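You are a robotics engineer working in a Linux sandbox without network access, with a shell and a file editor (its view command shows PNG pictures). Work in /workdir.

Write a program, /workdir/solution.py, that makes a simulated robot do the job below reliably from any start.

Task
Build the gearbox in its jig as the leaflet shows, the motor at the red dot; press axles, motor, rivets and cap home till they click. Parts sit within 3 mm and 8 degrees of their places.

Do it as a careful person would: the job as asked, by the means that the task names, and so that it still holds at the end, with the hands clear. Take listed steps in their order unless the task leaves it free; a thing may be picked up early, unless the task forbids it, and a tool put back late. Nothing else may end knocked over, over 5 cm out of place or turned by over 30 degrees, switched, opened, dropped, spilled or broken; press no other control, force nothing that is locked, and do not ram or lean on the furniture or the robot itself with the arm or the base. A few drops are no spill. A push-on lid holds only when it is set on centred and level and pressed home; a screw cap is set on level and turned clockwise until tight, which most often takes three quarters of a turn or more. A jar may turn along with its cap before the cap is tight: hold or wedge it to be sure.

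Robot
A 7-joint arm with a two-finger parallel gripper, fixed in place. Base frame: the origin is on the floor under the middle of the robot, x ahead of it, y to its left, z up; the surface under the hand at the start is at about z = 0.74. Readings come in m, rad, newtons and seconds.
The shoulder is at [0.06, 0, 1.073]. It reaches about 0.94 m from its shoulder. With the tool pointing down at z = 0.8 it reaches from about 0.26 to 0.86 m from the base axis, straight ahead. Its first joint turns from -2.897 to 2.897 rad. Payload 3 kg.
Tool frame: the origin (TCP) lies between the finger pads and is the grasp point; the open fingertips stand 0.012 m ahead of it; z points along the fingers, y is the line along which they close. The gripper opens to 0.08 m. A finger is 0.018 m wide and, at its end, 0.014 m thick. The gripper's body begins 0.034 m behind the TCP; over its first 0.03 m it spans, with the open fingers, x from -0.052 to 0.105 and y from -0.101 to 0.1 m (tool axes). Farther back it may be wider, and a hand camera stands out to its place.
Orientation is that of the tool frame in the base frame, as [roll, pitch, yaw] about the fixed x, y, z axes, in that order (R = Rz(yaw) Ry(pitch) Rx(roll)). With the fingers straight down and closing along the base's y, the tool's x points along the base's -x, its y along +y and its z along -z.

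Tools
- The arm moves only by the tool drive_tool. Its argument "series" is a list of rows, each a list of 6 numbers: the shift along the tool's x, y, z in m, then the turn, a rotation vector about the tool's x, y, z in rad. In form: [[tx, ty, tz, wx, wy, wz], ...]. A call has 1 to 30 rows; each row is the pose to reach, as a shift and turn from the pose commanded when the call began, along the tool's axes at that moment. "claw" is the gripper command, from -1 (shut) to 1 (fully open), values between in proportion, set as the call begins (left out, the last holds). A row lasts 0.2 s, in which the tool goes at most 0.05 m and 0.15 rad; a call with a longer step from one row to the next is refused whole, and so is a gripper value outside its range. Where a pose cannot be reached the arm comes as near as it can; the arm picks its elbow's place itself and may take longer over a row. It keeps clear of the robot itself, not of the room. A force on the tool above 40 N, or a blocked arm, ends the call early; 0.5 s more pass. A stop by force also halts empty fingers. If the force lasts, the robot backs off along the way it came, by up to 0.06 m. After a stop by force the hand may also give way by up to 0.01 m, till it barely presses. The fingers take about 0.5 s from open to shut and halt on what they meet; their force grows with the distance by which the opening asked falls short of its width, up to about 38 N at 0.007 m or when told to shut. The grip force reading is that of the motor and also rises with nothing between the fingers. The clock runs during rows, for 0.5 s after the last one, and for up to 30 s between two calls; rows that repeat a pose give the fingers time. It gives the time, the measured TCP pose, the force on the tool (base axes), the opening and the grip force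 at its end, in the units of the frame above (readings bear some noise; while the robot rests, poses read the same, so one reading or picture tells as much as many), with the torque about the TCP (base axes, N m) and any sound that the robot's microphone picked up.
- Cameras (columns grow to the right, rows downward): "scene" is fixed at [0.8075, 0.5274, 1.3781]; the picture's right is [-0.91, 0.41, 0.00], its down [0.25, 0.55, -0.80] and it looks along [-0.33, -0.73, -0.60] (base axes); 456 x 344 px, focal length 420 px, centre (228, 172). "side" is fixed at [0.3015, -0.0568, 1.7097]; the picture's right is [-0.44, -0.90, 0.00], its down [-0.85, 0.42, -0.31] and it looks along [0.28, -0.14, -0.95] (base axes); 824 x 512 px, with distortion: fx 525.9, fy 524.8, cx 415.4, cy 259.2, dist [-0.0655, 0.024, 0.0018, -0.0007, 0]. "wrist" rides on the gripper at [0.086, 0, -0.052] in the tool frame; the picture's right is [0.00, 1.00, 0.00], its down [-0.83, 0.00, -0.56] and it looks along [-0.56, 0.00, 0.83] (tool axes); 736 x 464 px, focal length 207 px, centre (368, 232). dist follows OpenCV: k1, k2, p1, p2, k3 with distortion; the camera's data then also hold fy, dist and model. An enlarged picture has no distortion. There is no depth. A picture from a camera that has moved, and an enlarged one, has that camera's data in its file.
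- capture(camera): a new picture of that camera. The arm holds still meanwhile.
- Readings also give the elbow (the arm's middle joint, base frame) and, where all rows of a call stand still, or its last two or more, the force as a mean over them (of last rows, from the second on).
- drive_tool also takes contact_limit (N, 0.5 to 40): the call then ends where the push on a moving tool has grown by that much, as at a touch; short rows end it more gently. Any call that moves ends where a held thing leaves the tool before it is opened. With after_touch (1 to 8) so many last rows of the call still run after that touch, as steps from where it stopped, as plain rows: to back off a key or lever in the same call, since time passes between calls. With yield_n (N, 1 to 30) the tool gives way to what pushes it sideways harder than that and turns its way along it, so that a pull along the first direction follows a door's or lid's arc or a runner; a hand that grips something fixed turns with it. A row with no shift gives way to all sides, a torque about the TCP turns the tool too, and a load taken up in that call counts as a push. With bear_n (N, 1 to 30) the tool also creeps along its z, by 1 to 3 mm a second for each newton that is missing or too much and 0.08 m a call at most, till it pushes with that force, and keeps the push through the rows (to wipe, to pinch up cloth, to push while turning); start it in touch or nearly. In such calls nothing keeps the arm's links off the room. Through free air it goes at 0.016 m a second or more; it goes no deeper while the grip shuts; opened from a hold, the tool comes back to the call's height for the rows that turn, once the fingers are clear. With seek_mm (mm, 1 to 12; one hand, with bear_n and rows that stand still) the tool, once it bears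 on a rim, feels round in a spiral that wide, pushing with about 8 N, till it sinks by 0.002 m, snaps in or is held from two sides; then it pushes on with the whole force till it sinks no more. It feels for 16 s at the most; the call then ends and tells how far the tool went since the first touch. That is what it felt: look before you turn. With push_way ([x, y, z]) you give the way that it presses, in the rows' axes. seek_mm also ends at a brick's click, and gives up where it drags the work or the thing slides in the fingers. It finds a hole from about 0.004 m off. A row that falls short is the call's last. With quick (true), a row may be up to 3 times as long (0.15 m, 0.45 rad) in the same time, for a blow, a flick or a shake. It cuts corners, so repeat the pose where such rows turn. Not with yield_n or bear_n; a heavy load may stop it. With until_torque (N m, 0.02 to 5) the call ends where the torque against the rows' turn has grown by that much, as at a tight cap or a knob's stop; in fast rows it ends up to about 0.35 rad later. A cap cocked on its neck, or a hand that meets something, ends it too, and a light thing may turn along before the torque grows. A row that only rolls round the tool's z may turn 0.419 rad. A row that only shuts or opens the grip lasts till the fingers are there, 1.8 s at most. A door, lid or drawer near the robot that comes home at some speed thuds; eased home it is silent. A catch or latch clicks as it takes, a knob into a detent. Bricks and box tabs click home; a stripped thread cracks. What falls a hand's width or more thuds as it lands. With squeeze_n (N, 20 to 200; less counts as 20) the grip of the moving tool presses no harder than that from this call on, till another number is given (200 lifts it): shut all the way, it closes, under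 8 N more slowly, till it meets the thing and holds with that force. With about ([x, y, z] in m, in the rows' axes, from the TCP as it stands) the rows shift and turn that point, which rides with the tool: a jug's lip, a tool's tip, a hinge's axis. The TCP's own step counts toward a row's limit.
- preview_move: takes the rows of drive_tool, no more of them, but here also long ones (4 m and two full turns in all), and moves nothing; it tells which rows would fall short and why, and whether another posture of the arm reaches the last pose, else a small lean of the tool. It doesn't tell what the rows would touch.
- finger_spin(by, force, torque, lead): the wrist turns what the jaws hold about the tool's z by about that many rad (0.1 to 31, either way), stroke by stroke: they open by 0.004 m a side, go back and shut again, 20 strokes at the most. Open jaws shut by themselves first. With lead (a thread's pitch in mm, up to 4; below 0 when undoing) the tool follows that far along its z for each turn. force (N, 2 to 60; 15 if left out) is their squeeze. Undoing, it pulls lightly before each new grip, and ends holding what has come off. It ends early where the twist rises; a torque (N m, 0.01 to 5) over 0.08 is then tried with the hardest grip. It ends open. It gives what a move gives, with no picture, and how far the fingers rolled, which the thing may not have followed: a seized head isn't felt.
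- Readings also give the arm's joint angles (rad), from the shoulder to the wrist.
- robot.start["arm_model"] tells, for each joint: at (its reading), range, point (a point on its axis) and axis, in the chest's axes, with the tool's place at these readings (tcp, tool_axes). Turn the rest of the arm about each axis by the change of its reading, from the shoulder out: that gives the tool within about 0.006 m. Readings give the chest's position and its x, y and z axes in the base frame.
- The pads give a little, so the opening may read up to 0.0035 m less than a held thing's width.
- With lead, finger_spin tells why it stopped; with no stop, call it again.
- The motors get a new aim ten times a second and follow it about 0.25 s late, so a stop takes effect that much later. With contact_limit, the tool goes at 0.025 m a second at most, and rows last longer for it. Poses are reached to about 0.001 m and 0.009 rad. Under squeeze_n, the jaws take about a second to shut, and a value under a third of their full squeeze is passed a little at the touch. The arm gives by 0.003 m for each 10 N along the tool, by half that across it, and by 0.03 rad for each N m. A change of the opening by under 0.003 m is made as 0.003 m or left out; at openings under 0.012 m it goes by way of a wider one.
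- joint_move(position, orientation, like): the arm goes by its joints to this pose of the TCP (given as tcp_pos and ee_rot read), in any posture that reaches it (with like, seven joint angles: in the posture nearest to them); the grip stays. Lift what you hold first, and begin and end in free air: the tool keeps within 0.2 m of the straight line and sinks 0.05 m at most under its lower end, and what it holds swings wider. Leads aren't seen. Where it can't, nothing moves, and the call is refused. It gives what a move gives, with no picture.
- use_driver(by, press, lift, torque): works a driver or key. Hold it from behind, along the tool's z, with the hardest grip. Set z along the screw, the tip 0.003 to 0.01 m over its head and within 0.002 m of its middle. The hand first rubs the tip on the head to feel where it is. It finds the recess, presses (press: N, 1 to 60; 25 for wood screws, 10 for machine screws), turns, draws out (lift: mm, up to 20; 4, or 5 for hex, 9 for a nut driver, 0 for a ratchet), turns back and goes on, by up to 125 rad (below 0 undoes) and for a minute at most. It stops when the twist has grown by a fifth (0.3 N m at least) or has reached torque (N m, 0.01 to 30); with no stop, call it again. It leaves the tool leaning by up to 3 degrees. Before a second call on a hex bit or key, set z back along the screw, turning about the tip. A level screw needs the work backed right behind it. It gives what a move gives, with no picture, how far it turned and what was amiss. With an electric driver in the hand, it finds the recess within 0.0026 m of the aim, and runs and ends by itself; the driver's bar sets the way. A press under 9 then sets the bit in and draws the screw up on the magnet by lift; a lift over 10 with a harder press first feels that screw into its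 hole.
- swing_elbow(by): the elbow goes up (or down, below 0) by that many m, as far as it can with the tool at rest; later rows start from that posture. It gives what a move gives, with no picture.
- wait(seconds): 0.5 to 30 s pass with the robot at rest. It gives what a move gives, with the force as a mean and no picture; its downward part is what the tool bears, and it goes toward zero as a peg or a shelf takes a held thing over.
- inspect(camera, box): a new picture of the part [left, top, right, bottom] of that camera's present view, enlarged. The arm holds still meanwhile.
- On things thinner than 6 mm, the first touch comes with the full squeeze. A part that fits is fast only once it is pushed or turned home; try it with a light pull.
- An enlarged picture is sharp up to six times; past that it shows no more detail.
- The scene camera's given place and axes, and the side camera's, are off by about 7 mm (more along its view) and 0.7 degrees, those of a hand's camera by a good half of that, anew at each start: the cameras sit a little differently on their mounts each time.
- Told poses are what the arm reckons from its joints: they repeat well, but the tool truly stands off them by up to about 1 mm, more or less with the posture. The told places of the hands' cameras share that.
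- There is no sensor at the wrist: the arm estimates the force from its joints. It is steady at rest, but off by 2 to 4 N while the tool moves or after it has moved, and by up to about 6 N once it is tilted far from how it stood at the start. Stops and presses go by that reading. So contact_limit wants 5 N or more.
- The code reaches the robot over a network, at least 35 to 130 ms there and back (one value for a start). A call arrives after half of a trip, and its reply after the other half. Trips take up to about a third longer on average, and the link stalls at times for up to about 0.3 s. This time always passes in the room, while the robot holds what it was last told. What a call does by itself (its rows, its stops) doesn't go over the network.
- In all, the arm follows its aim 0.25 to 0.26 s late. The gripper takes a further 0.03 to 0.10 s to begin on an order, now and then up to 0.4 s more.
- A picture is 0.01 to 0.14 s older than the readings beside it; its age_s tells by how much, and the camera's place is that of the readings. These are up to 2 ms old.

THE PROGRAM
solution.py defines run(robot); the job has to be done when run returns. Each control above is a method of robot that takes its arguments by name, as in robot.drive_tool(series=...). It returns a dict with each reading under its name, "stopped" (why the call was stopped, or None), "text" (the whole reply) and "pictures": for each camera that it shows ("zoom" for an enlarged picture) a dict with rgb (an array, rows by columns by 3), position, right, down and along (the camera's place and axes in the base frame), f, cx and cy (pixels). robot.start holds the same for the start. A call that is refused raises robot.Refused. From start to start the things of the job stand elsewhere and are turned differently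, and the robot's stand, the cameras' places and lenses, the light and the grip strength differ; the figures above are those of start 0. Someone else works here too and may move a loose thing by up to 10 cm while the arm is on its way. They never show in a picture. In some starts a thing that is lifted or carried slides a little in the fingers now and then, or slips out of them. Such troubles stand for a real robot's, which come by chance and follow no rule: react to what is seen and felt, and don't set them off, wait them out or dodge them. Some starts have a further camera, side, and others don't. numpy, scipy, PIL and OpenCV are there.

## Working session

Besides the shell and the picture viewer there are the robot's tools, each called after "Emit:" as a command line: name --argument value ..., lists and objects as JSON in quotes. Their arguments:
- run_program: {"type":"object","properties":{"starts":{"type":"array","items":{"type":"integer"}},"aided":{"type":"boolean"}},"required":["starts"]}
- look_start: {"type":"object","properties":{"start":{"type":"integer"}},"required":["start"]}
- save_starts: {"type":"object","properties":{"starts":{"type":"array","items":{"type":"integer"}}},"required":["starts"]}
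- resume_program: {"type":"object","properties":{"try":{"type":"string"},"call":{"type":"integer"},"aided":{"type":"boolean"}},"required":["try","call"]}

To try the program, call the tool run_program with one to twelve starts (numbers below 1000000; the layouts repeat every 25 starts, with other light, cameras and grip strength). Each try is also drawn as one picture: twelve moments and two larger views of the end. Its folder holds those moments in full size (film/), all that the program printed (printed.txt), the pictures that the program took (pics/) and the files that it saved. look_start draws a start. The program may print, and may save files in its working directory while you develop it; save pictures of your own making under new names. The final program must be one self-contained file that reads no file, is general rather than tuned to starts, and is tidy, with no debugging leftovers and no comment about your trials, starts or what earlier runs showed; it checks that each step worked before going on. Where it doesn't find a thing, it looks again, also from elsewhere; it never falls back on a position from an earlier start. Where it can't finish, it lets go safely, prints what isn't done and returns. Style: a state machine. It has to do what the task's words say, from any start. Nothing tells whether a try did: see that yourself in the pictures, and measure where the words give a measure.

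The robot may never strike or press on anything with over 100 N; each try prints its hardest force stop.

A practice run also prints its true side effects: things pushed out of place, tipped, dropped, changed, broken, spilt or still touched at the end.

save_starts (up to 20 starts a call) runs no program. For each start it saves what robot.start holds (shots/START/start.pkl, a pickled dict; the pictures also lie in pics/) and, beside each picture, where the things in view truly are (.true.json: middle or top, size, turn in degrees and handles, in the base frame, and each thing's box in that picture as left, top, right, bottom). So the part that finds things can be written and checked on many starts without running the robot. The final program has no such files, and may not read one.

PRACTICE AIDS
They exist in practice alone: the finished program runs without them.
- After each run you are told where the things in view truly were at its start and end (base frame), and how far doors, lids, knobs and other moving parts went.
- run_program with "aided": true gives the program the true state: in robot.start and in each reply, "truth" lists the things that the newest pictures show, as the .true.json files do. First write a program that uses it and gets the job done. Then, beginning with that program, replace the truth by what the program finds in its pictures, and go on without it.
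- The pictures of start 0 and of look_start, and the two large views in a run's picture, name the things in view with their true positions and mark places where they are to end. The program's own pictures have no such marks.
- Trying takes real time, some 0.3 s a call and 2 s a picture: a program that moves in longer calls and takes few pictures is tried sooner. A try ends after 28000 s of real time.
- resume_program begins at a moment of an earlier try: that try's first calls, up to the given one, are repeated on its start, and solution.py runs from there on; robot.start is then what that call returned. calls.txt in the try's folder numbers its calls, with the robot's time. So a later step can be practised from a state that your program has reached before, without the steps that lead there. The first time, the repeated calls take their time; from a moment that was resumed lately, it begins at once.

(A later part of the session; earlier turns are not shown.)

View /workdir/m.png

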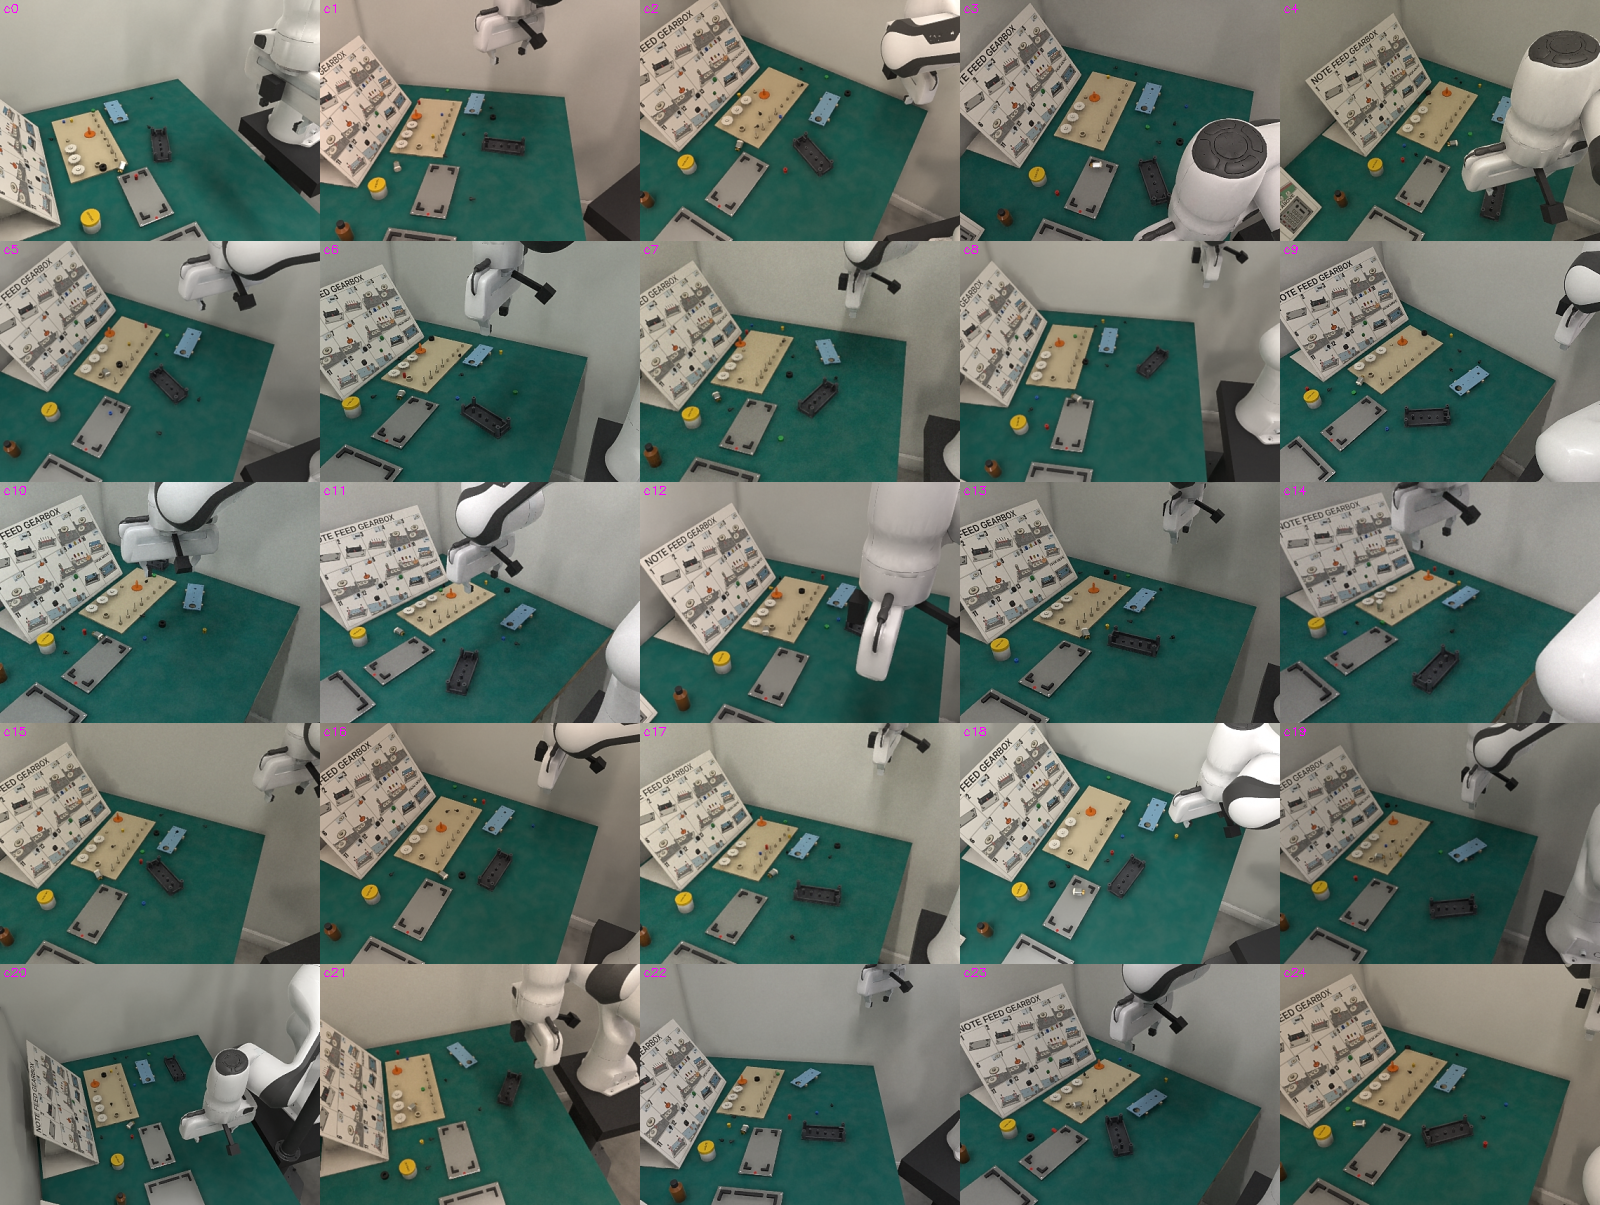

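View /workdir/m2.png

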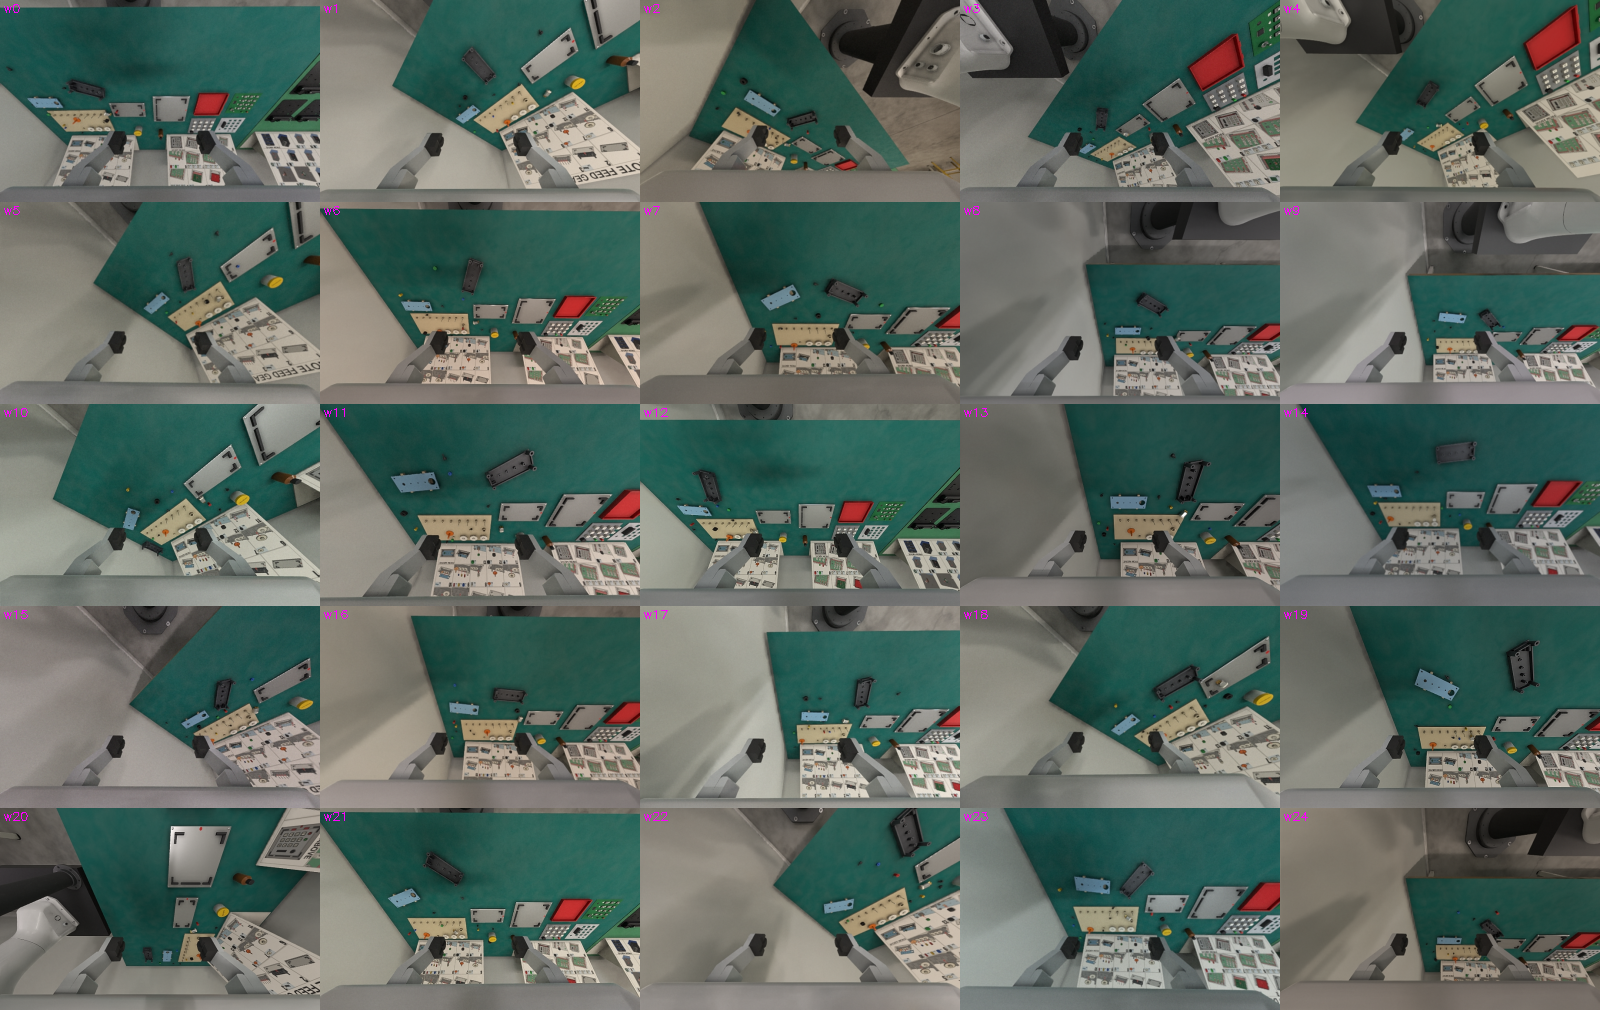

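```bash
cd /workdir && ls && cat build.py && cat src/a_head.py src/b_shape.py src/d_view.py
```

```text
build.py
dev
m.png
m2.png
mont.py
pics
runs
shots
solution.py
src
start0
summ.py
import glob,sys
src=''.join(open(f).read() for f in sorted(glob.glob('/workdir/src/*.py')))
open('/workdir/dev/sol.py','w').write(src)
if len(sys.argv)>1:
    extra=open(sys.argv[1]).read() if sys.argv[1]!='final' else ''
    open('/workdir/solution.py','w').write(src+extra)
"""Builds the note feed gearbox in its jig, in the order of the leaflet."""
import itertools
import math

import cv2
import numpy as np
from scipy.optimize import minimize
from scipy.spatial.transform import Rotation

MM = 1e-3
DEG = math.pi / 180
EX, EY, EZ = np.eye(3)


# ---------------------------------------------------------------- poses

def unit(v):
    v = np.asarray(v, float)
    return v / (np.linalg.norm(v, axis=-1, keepdims=True) + 1e-12)


def rot(vec):
    return cv2.Rodrigues(np.asarray(vec, float))[0]


def rotvec(R):
    return Rotation.from_matrix(R[:3, :3]).as_rotvec()


def pose(p=(0, 0, 0), R=None):
    T = np.eye(4)
    T[:3, 3] = p
    if R is not None:
        T[:3, :3] = R
    return T


def flat_pose(x, y, z, yaw):
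    return pose((x, y, z), rot(EZ * yaw))


def inv(T):
    return pose(-T[:3, :3].T @ T[:3, 3], T[:3, :3].T)


def apply(T, points):
    return np.asarray(points, float) @ T[:3, :3].T + T[:3, 3]


def at(T, x=0.0, y=0.0, z=0.0):
    """The place of a point that is given in mm in the frame T."""
    return apply(T, np.array([x, y, z]) * MM)


def moved(T, shift):
    return pose(T[:3, 3] + shift, T[:3, :3])


def nudged(T, step):
    """T shifted by step[:3] and turned by step[3:] about its origin, in the parent's axes."""
    return pose(T[:3, 3] + step[:3], rot(step[3:]) @ T[:3, :3])


def heading(T):
    return math.atan2(T[1, 0], T[0, 0])


def wrap(angle):
    return (angle + math.pi) % (2 * math.pi) - math.pi


def direction(angle):
    return np.array([math.cos(angle), math.sin(angle), 0.0])


def angle_between(a, b):
    return math.acos(np.clip(np.dot(unit(a), unit(b)), -1, 1))


def frame_along(z, x=None):
    """Axes whose z is given and whose x lies as near to the given one as it can."""
    z = unit(z)
    if x is None or np.linalg.norm(np.cross(z, unit(x))) < 1e-3:
        x = EX if abs(z[0]) < 0.8 else EY
    y = unit(np.cross(z, x))
    return np.column_stack([np.cross(y, z), y, z])


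def distance(a, b):
    return float(np.linalg.norm(np.asarray(a) - np.asarray(b)))


# ---------------------------------------------------------------- solids

class Shape:
    """A rigid body made of upright cones and prisms. Sizes are given in mm and kept in m."""

    def __init__(self, spacing=1.5):
        self.spacing = spacing * MM
        self.cones = []
        self.prisms = []
        self.points = np.zeros((0, 3))
        self.tangents = np.zeros((0, 3))

    def _add(self, points, tangents):
        self.points = np.vstack([self.points, points])
        self.tangents = np.vstack([self.tangents, tangents])
        return self

    def ring(self, r, z, x=0.0, y=0.0):
        n = max(12, int(2 * math.pi * r * MM / self.spacing))
        a = np.arange(n) * 2 * math.pi / n
        radial = np.column_stack([np.cos(a), np.sin(a), 0 * a])
        return self._add((radial * r + (x, y, z)) * MM, np.cross(EZ, radial))

    def line(self, a, b):
        a, b = np.array(a) * MM, np.array(b) * MM
        n = max(1, int(distance(a, b) / self.spacing))
        t = (np.arange(n)[:, None] + 0.5) / n
        return self._add(a + t * (b - a), np.tile(unit(b - a), (n, 1)))

    def cone(self, r, z0, z1, x=0.0, y=0.0, r1=None, rims=(True, True), outline=True):
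        r1 = r if r1 is None else r1
        self.cones.append((x * MM, y * MM, r * MM, r1 * MM, z0 * MM, z1 * MM, outline))
        for drawn, radius, z in zip(rims, (r, r1), (z0, z1)):
            if drawn:
                self.ring(radius, z, x, y)
        return self

    def prism(self, corners, z0, z1, rims=(True, True), uprights=None):
        """Corners run counter-clockwise; uprights lists those whose upright edge shows."""
        corners = np.array(corners, float)
        following = np.roll(corners, -1, axis=0)
        normals = unit(np.column_stack([following[:, 1] - corners[:, 1], corners[:, 0] - following[:, 0]]))
        normals = np.vstack([np.column_stack([normals, 0 * normals[:, 0]]), -EZ, EZ])
        offsets = np.r_[(normals[:-2, :2] * corners).sum(1), -z0, z1] * MM
        self.prisms.append((normals, offsets, corners * MM, z0 * MM, z1 * MM))
        for i, (a, b) in enumerate(zip(corners, following)):
            for drawn, z in zip(rims, (z0, z1)):
                if drawn:
                    self.line((*a, z), (*b, z))
            if uprights is None or i in uprights:
                self.line((*a, z0), (*a, z1))
        return self

    def box(self, xs, ys, zs, **options):
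        (x0, x1), (y0, y1) = sorted(xs), sorted(ys)
        return self.prism([(x0, y0), (x1, y0), (x1, y1), (x0, y1)], *zs, **options)

    def edges(self, eye):
        """Points and tangents of all edges, with the cones' outlines as seen from eye."""
        points, tangents = [self.points], [self.tangents]
        for x, y, r0, r1, z0, z1, outline in self.cones:
            away = math.hypot(eye[0] - x, eye[1] - y)
            cosine = (r0 + (r1 - r0) * (eye[2] - z0) / (z1 - z0)) / max(away, 1e-9)
            if not outline or abs(cosine) > 0.97:
                continue
            n = max(1, int((z1 - z0) / self.spacing))
            t = (np.arange(n)[:, None] + 0.5) / n
            for side in (-1, 1):
                radial = direction(math.atan2(eye[1] - y, eye[0] - x) + side * math.acos(cosine))
                a, b = radial * r0 + (x, y, z0), radial * r1 + (x, y, z1)
                points.append(a + t * (b - a))
                tangents.append(np.tile(unit(b - a), (n, 1)))
        return np.vstack(points), np.vstack(tangents)

    def hides(self, points, eye, grow=-0.15 * MM):
        """Which of the points this body hides from eye."""
        ray = eye - points
        hidden = np.zeros(len(points), bool)
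        rise = np.where(np.abs(ray[:, 2]) < 1e-9, 1e-9, ray[:, 2])
        for x, y, r0, r1, z0, z1, _ in self.cones:
            ta, tb = (z0 - grow - points[:, 2]) / rise, (z1 + grow - points[:, 2]) / rise
            lo, hi = np.maximum(np.minimum(ta, tb), 0), np.minimum(np.maximum(ta, tb), 1)
            start = points[:, :2] - (x, y)
            nearest = -(start * ray[:, :2]).sum(1) / ((ray[:, :2] ** 2).sum(1) + 1e-12)
            t = np.clip(nearest, lo, np.maximum(lo, hi))
            radius = r0 + (r1 - r0) * np.clip((points[:, 2] + t * rise - z0) / (z1 - z0), 0, 1)
            hidden |= (lo < hi) & (np.linalg.norm(start + t[:, None] * ray[:, :2], axis=1) < radius + grow)
        for normals, offsets, *_ in self.prisms:
            speed = ray @ normals.T
            speed[np.abs(speed) < 1e-12] = 1e-12
            t = (offsets + grow - points @ normals.T) / speed
            lo = np.where(speed < 0, t, 0).max(1).clip(0)
            hidden |= lo < np.where(speed > 0, t, 1).min(1).clip(None, 1)
        return hidden


# ---------------------------------------------------------------- pictures and model fitting

class View:
    """One picture with the camera that took it."""

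    def __init__(self, picture):
        self.rgb = picture["rgb"]
        self.size = self.rgb.shape[1::-1]
        self.f = picture["f"]
        self.centre = np.array([picture["cx"], picture["cy"]]) - 0.5
        axes = np.column_stack([picture["right"], picture["down"], picture["along"]])
        self.told = pose(picture["position"], Rotation.from_matrix(axes).as_matrix())
        self.pose = self.told
        self.hand = []
        self.light = cv2.GaussianBlur((self.rgb.astype(np.float32) / 255) ** 2.2, (0, 0), 0.7)

    @property
    def eye(self):
        return self.pose[:3, 3]

    def pixels(self, in_camera):
        return self.f * in_camera[..., :2] / np.maximum(in_camera[..., 2:], 1e-4) + self.centre

    def project(self, points):
        return self.pixels(apply(inv(self.pose), points))

    def rays(self, pixels):
        flat = (np.asarray(pixels, float) - self.centre) / self.f
        return np.concatenate([flat, np.ones_like(flat[..., :1])], -1) @ self.pose[:3, :3].T

    def on_level(self, pixels, z):
        rays = self.rays(pixels)
        return self.eye + rays * ((z - self.eye[2]) / np.minimum(rays[..., 2:], -1e-3))

    def holds(self, pixels, margin=2):
        return ((pixels > margin) & (pixels < np.array(self.size) - 1 - margin)).all(-1)


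def sample(image, pixels):
    pixels = np.ascontiguousarray(pixels, np.float32)
    return cv2.remap(image, pixels[..., 0], pixels[..., 1], cv2.INTER_LINEAR, borderMode=cv2.BORDER_REPLICATE)


def seen_edges(view, shape, T, others=(), camera=None):
    """The edge points of a shape at T that a view shows, with their pixels and their normals there."""
    camera = view.pose if camera is None else camera
    eye = apply(inv(T), camera[:3, 3])
    points, tangents = shape.edges(eye)
    to_camera = inv(camera) @ T
    pixels = view.pixels(apply(to_camera, points))
    keep = view.holds(pixels, 4) & ~shape.hides(points, eye)
    for other, place in itertools.chain(view.hand, others):
        relative = inv(place) @ T
        keep[keep] = ~other.hides(apply(relative, points[keep]), apply(relative, eye), 0.2 * MM)
    points, pixels = points[keep], pixels[keep]
    along = view.pixels(apply(to_camera, points + 1e-4 * tangents[keep])) - pixels
    length = np.linalg.norm(along, axis=1)
    keep = length > 0.25 * 1e-4 * view.f / np.linalg.norm(eye - points, axis=1)
    return points[keep], pixels[keep], (along / length[:, None])[keep][:, ::-1] * (1, -1)


def edge_peaks(view, pixels, normals, reach, count=4):
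    """The strongest edges along each normal: their offsets in pixels, and their strengths from 0 to 1."""
    step = max(0.5, reach / 24)
    offsets = np.arange(-math.ceil(reach / step) - 2, math.ceil(reach / step) + 3) * step
    line = pixels[:, None] + offsets[None, :, None] * normals[:, None]
    across = (normals[:, ::-1] * (1, -1))[:, None]
    colour = sum(sample(view.light, line + side * across) for side in (-2, -1, 0, 1, 2)) / 5
    colour = cv2.GaussianBlur(colour, (5, 1), 0.9)
    change = np.linalg.norm(colour[:, 2:] - colour[:, :-2], axis=2) / min(step, 1.0)
    level = colour[:, 1:-1].mean(2) + 1e-4
    relative = change / (2.2 * (level + 0.08 * level ** 0.55))
    left, middle, right = change[:, :-2], change[:, 1:-1], change[:, 2:]
    height = np.where((middle >= left) & (middle > right), relative[:, 1:-1], 0)
    best = np.argsort(-height, axis=1)[:, :count]
    left, middle, right, height = (np.take_along_axis(a, best, 1) for a in (left, middle, right, height))
    shift = 0.5 * (left - right) / np.minimum(left - 2 * middle + right, -1e-6)
    floor = 0.035 + 1.5 * np.percentile(relative, 25)
    strength = height ** 3 / (height ** 3 + floor ** 3) * (0.7 + 0.3 * height / (height.max(1, keepdims=True) + 1e-6))
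    return offsets[best + 2] + np.clip(shift, -1, 1) * step, strength


def fit_edges(scene, start, spread, widths):
    """Fits parameters so that model edges meet picture edges.

    scene(x) lists (view, shape, pose, others, camera pose); start and spread are the prior; widths are
    the search widths in mm, round by round. Returns the parameters and the share of edges that were met.
    """
    x = np.array(start, float)
    spread = np.asarray(spread, float)
    met = 0.0
    for width in widths:
        items = scene(x)
        probes = [scene(x + 1e-5 * e) for e in np.eye(len(x))]
        groups = []
        for k, (view, shape, T, others, camera) in enumerate(items):
            points, pixels, normals = seen_edges(view, shape, T, others, camera)
            if len(points) < 4:
                continue
            scale = view.f * MM / np.median(apply(inv(camera) @ T, points)[:, 2])
            sigma = max(width * scale, 1.0)
            slopes = [((view.pixels(apply(inv(p[k][4]) @ p[k][2], points)) - pixels) * normals).sum(1) / 1e-5
                      for p in probes]
            groups.append((np.column_stack(slopes), *edge_peaks(view, pixels, normals, 2.5 * sigma),
                           np.full(len(points), sigma)))
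        if not groups:
            return x, 0.0
        J, peaks, strength, sigma = (np.concatenate(g) for g in zip(*groups))
        step = np.zeros(len(x))
        for _ in range(4):
            miss = peaks - (J @ step)[:, None]
            likely = strength * np.exp(-0.5 * (miss / sigma[:, None]) ** 2)
            weights = likely / (likely.sum(1, keepdims=True) + 0.25)
            total = weights.sum(1) / sigma ** 2
            A = J.T @ (J * total[:, None]) + np.diag(spread ** -2.0)
            b = J.T @ ((weights * peaks).sum(1) / sigma ** 2) + (start - x) / spread ** 2
            step = np.linalg.solve(A, b)
        x = x + step
        met = float(likely.max(1).mean())
    return x, met


def fit_pose(views, shape, T, spread, widths, others=()):
    """Fits a shape's pose; spread is the prior in mm and degrees along and about the base's axes."""
    spread = np.r_[np.array(spread[:3]) * MM, np.array(spread[3:]) * DEG]
    x, met = fit_edges(lambda x: [(v, shape, nudged(T, x), others, v.pose) for v in views],
                       np.zeros(6), spread, widths)
    return nudged(T, x), met
```

```bash
cd /workdir && cat dev/dl.py dev/x1.py dev/mt.py summ.py mont.py; ls dev runs
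```

```text
import numpy as np, cv2, pickle
from scipy.spatial.transform import Rotation as Rot
def T_of(p,R):
    T=np.eye(4);T[:3,:3]=R;T[:3,3]=p;return T
def rv(v): return Rot.from_rotvec(v).as_matrix()
def meas(r): return T_of(r['tcp_pos'],Rot.from_euler('xyz',r['ee_rot']).as_matrix())
DOWN=np.diag([-1.,1,-1])
def tool(p,yaw=0,tilt=0):
    "tilt>0: fingers lean toward own -x (camera goes... ) "
    return T_of(p,rv([0,0,np.radians(yaw)])@DOWN@rv([0,np.radians(tilt),0]))
class Bot:
    def __init__(s,robot):
        s.r=robot;s.last=robot.start;s.cmd=meas(robot.start);s.log=[]
    def rows(s,T,step=0.045,astep=0.14):
        D=np.linalg.inv(s.cmd)@T; w=Rot.from_matrix(D[:3,:3]).as_rotvec(); t=D[:3,3]
        n=int(max(1,np.ceil(np.linalg.norm(t)/step),np.ceil(np.linalg.norm(w)/astep)))
        return [list(np.r_[t,w]*(i+1)/n) for i in range(n)]
    def go(s,T,step=0.045,**k):
        rows=s.rows(T,step)
        if len(rows)>29:
            h=np.array(rows[len(rows)//2]); s.go(s.cmd@T_of(h[:3],rv(h[3:])),step,**k); return s.go(T,step,**k)
        r=s.r.drive_tool(series=rows,**k); s.last=r
        s.cmd=meas(r) if r['stopped'] else T.copy()
        return r
    def fine(s,T,n=2,**k):
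        r=s.go(T,**k)
        for i in range(n):
            E=np.linalg.inv(meas(r))@T
            if np.linalg.norm(E[:3,3])<0.00015 and Rot.from_matrix(E[:3,:3]).magnitude()<0.002: break
            r=s.go(s.cmd@E)
        return r
    def jm(s,T,**k):
        r=s.r.joint_move(position=list(T[:3,3]),orientation=list(Rot.from_matrix(T[:3,:3]).as_euler('xyz')),**k); s.last=r; s.cmd=T.copy(); return r
    def claw(s,gap,**k):
        r=s.r.drive_tool(series=[[0]*6],claw=float(np.clip(gap/0.04-1,-1,1)),**k); s.last=r; return r
    def keep(s,name,p):
        cv2.imwrite(name+'.png',p['rgb'][:,:,::-1])
        s.log.append(dict(name=name,pic=p,T=meas(s.last),gap=s.last['finger_gap'],q=s.last['joint angles']))
        return p
    def cap(s,name,cam='wrist'):
        return s.keep(name,s.r.capture(camera=cam)['pictures'][cam])
    def zoom(s,name,P,z=6,cam='wrist'):
        c=s.r.start['pictures'][cam]; H,W=c['rgb'].shape[:2]
        C=T_of(c['position'],np.c_[c['right'],c['down'],c['along']])
        if cam=='wrist': C=meas(s.last)@np.linalg.inv(meas(s.r.start))@C
        q=np.linalg.inv(C)@np.r_[P,1]; u=c['f']*q[0]/q[2]+c['cx']; v=c['f']*q[1]/q[2]+c['cy']
        w,h=W/z/2,H/z/2; u=np.clip(u,w,W-w); v=np.clip(v,h,H-h)
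        return s.keep(name,s.r.inspect(camera=cam,box=[float(u-w),float(v-h),float(u+w),float(v+h)])['pictures']['zoom'])
    def dump(s): pickle.dump(s.log,open('log.pkl','wb'))
def brief(r):
    return ' '.join(f"{k}={r[k]}" for k in r if k not in('text','pictures','elbow','chest position','chest axes',"joints allow a turn about the tool's z of",'truth'))
import sys; sys.path.insert(0,'/workdir/dev')
from dl import *
def fp(x,y,z,yaw): return T_of(np.array([x,y,z])/1000,rv([0,0,np.radians(yaw)]))
def at(T,x,y,z): return (T@np.array([x/1000,y/1000,z/1000,1]))[:3]
CASE=fp(497.74,-107,740,71.02); JIG=fp(620.55,47.85,748,-89.72); BOARD=fp(706.8,-229.7,740,-88.79)
UP=np.array([0,0,1.])
class X(Bot):
    def say(s,tag,r,ref=None):
        p=np.array(r['tcp_pos'])-(0 if ref is None else ref)
        ex={k:r[k] for k in r if k not in('text','pictures','elbow','chest position','chest axes',"joints allow a turn about the tool's z of",'truth','time','tcp_pos','ee_rot','force','ft_torque','finger_gap','finger_force','joint angles','stopped','mean force')}
        ex={k:v for k,v in ex.items() if not k.startswith('stop')}
        print(tag,np.round(p*1000,1),'F',r['force'],'gap',r['finger_gap'],r['finger_force'],(r['stopped'] or '')[18:70],ex or '')
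    def mv(s,p,yaw,tilt=0,step=0.045,**k):
        T=tool(p,yaw,tilt)
        if hasattr(s,'yaw') and abs(s.yaw-yaw)>100:
            m=tool((s.cmd[:3,3]+T[:3,3])/2,(s.yaw+yaw)/2); s.go(m)
        s.yaw=yaw
        r=s.go(T,step,**k)
        if not r['stopped'] and 'contact_limit' not in k:
            E=meas(r)[:3,3]-s.cmd[:3,3]; s.cmd[:3,3]+=0.3*E
            s.cmd[:3,:3]=rv(0.5*Rot.from_matrix(meas(r)[:3,:3]@s.cmd[:3,:3].T).as_rotvec())@s.cmd[:3,:3]
        return r
    def pick(s,p,yaw,op,tilt=0,sq=None,lift=0.06):
        p=np.array(p); s.mv([p[0],p[1],0.85],yaw,tilt,claw=op/0.04-1); s.mv(p+UP*0.02,yaw,tilt); s.mv(p+UP*0.005,yaw,tilt)
        s.say(' at',s.mv(p,yaw,tilt,contact_limit=8),p); off=meas(s.last)[:3,3]-p
        s.say(' grip',s.claw(0,**({'squeeze_n':sq} if sq else {})),p)
        s.mv(p+UP*0.015,yaw,tilt,step=0.005); s.say(' up',s.mv([p[0],p[1],0.85],yaw,tilt),p); return off
    def over(s,p,yaw,h,tilt=0):
        s.mv([p[0],p[1],0.86],yaw,tilt); s.mv(p+UP*(h+0.01),yaw,tilt); s.mv(p+UP*(h+0.004),yaw,tilt);s.mv(p+UP*(h+0.002),yaw,tilt)
    def leave(s,op):
        s.claw(op); T=meas(s.last); s.cmd=T.copy(); T[2,3]=0.85; s.go(T)
import sys; sys.path.insert(0,'/workdir/dev')
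from sol import *
import pickle
np.set_printoptions(precision=3,suppress=True,linewidth=170)
def load(*runs,fix=None):
    V={}
    for r in runs:
        for e in pickle.load(open(f'/workdir/runs/{r}/log.pkl','rb')):
            v=View(e['pic']); v.T=e['T']; v.gap=e['gap']; v.q=e['q']; V[e['name']]=v
            if fix is not None: v.pose=v.told@fix
    return V
def ortho(v,T,z,xs,ys,res,gain=1,grid=10):
    X,Y=np.meshgrid(np.arange(xs[0],xs[1],res),np.arange(ys[1],ys[0],-res))
    P=apply(T,np.dstack([X,Y,0*X+z])*MM)
    im=sample(v.rgb,v.project(P))[:,:,::-1]
    im=np.clip(im*float(gain),0,255).astype(np.uint8).copy()
    for x in range(int(np.ceil(xs[0]/grid))*grid,int(xs[1])+1,grid):
        for y in range(int(np.ceil(ys[0]/grid))*grid,int(ys[1])+1,grid):
            c=(int(round((x-xs[0])/res)),int(round((ys[1]-y)/res)))
            cv2.drawMarker(im,c,(0,255,255) if x and y else (255,0,255),0,5,1)
    return im
def overlay(v,items,gain=1,up=1,crop=False):
    im=np.clip(v.rgb[:,:,::-1]*float(gain),0,255).astype(np.uint8).copy()
    im=cv2.resize(im,None,fx=up,fy=up,interpolation=cv2.INTER_CUBIC); allp=[]
    for k,(s,T) in enumerate(items):
        p,px,n=seen_edges(v,s,T,[o for j,o in enumerate(items) if j!=k])
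        for u in (px+0.5)*up-0.5: cv2.circle(im,(int(round(u[0]*16)),int(round(u[1]*16))),10,(255,0,255),-1,cv2.LINE_AA,4); allp.append(u)
    if crop and allp:
        a=np.maximum(np.min(allp,0)-30,0).astype(int); b=(np.max(allp,0)+30).astype(int); im=im[a[1]:b[1],a[0]:b[0]]
    return im
def tile(ims,cols,out='/workdir/m.png',w=None):
    if w: ims=[cv2.resize(i,None,fx=w/max(i.shape[1],i.shape[0]*1.0),fy=w/max(i.shape[1],i.shape[0]*1.0),interpolation=cv2.INTER_AREA) for i in ims]
    h=max(i.shape[0] for i in ims); w=max(i.shape[1] for i in ims); rows=(len(ims)+cols-1)//cols
    M=np.zeros((rows*h,cols*w,3),np.uint8)
    for k,i in enumerate(ims):
        r,c=divmod(k,cols); M[r*h:r*h+i.shape[0],c*w:c*w+i.shape[1]]=i
    cv2.imwrite(out,M)
def fit_dims(make,dims,free,views,T,widths,fixfree=False,fix=np.eye(4),Tspread=(3,3,3,.01,.01,3),jit=0.3):
    """dims are refitted by rebuilding the shape; each view has a small shift of its own"""
    dims=dict(dims); sp=np.r_[np.array(Tspread[:3])*MM,np.array(Tspread[3:])*DEG]
    nv=len(views); n=12+3*nv+len(free); x=np.zeros(n)
    spread=np.r_[sp,np.full(3,5e-3 if fixfree else 1e-7),np.full(3,1e-2 if fixfree else 1e-7),np.full(3*nv,jit*MM),np.full(len(free),2.0)]
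    def cam(x,k): return moved(views[k].told@fix@nudged(np.eye(4),x[6:12]),x[12+3*k:15+3*k])
    def D(x): return {**dims,**{f:dims[f]+x[12+3*nv+i] for i,f in enumerate(free)}}
    for w in widths:
        S=make(D(x)); Ss=[make(D(x+1e-6*np.eye(n)[12+3*nv+i])) for i in range(len(free))]
        G=[]
        for k,v in enumerate(views):
            To=nudged(T,x[:6]); C=cam(x,k); pts,px,nr=seen_edges(v,S,To,(),C)
            if len(pts)<4: continue
            eye=apply(inv(To),C[:3,3]); allp=S.edges(eye)[0]
            idx=[int(np.argmin(((allp-p)**2).sum(1))) for p in pts]
            J=np.zeros((len(pts),n))
            for i in list(range(12))+list(range(12+3*k,15+3*k)):
                y=x+1e-6*np.eye(n)[i]; J[:,i]=((v.pixels(apply(inv(cam(y,k))@nudged(T,y[:6]),pts))-px)*nr).sum(1)/1e-6
            for i,s in enumerate(Ss):
                a=s.edges(eye)[0]
                if len(a)==len(allp): J[:,12+3*nv+i]=((v.pixels(apply(inv(C)@To,a[idx]))-px)*nr).sum(1)/1e-6
            sc=v.f*MM/np.median(apply(inv(C)@To,pts)[:,2]); sg=max(w*sc,1.)
            G.append((J,*edge_peaks(v,px,nr,2.5*sg),np.full(len(pts),sg)))
        J,pk,st,sg=(np.concatenate(g) for g in zip(*G)); step=np.zeros(n)
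        for _ in range(5):
            lk=st*np.exp(-.5*((pk-(J@step)[:,None])/sg[:,None])**2); W=lk/(lk.sum(1,keepdims=True)+.25)
            A=J.T@(J*(W.sum(1)/sg**2)[:,None])+np.diag(spread**-2.); step=np.linalg.solve(A,J.T@((W*pk).sum(1)/sg**2)-x/spread**2)
        x=x+step
    sd=np.sqrt(np.diag(np.linalg.inv(A)))
    print('met',round(lk.max(1).mean(),2),' '.join(f'{f}={D(x)[f]:.2f}({sd[12+3*nv+i]:.2f})' for i,f in enumerate(free)))
    To=nudged(T,x[:6]); print('pose',To[:3,3]*1000,rotvec(To)/DEG,'jitter max',np.abs(x[12:12+3*nv]*1000).max().round(2))
    if fixfree: print('fix',x[6:9]*1000,x[9:12]/DEG,'sd',sd[6:9]*1000,sd[9:12]/DEG)
    for k,v in enumerate(views): v.pose=cam(x,k)
    return D(x),To,fix@nudged(np.eye(4),x[6:12])
import json,pickle,glob
for s in range(25):
    st=pickle.load(open(f'shots/{s}/start.pkl','rb'))
    seen={}
    for c in ['side','scene','wrist']:
        try: d=json.load(open(f'shots/{s}/pics/000_{c}.true.json'))
        except: continue
        for t in d['things']:
            seen[(t['name'],tuple(t['centre']))]=t
    print('==',s,st['tcp_pos'],st['chest position'],list(st['pictures']))
    out=[]
    for (n,c),t in sorted(seen.items()):
        out.append(f"{n.split()[-2][:3] if 'sleeve' in n else n.split()[-1][:3]}{'' if 'gear' not in n else n[0]}({c[0]*1000:.0f},{c[1]*1000:.0f},{c[2]*1000:.0f}|{t['yaw']:.0f},{t['tilt']})")
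    print(' '.join(out))
import sys,cv2,numpy as np
# usage: mont.py out cols width files...
out,cols,w=sys.argv[1],int(sys.argv[2]),int(sys.argv[3])
ims=[cv2.imread(f) for f in sys.argv[4:]]
ims=[cv2.resize(i,(w,int(round(i.shape[0]*w/i.shape[1]))),interpolation=cv2.INTER_AREA) for i in ims]
h=max(i.shape[0] for i in ims)
rows=(len(ims)+cols-1)//cols
M=np.zeros((rows*h,cols*w,3),np.uint8)
import os
for k,i in enumerate(ims):
    r,c=divmod(k,cols); M[r*h:r*h+i.shape[0],c*w:(c+1)*w]=i
    cv2.putText(M,os.path.basename(sys.argv[4+k])[:-4][:30],(c*w+3,r*h+12),0,0.4,(255,0,255),1)
cv2.imwrite(out,M)
dev:
__pycache__
dl.py
fix0.pkl
mt.py
sol.py
x1.py

runs:
003_start0
004_start0
005_start0
006_start0
007_start0
008_start0
009_start17
010_start17
011_start17
012_start0
```

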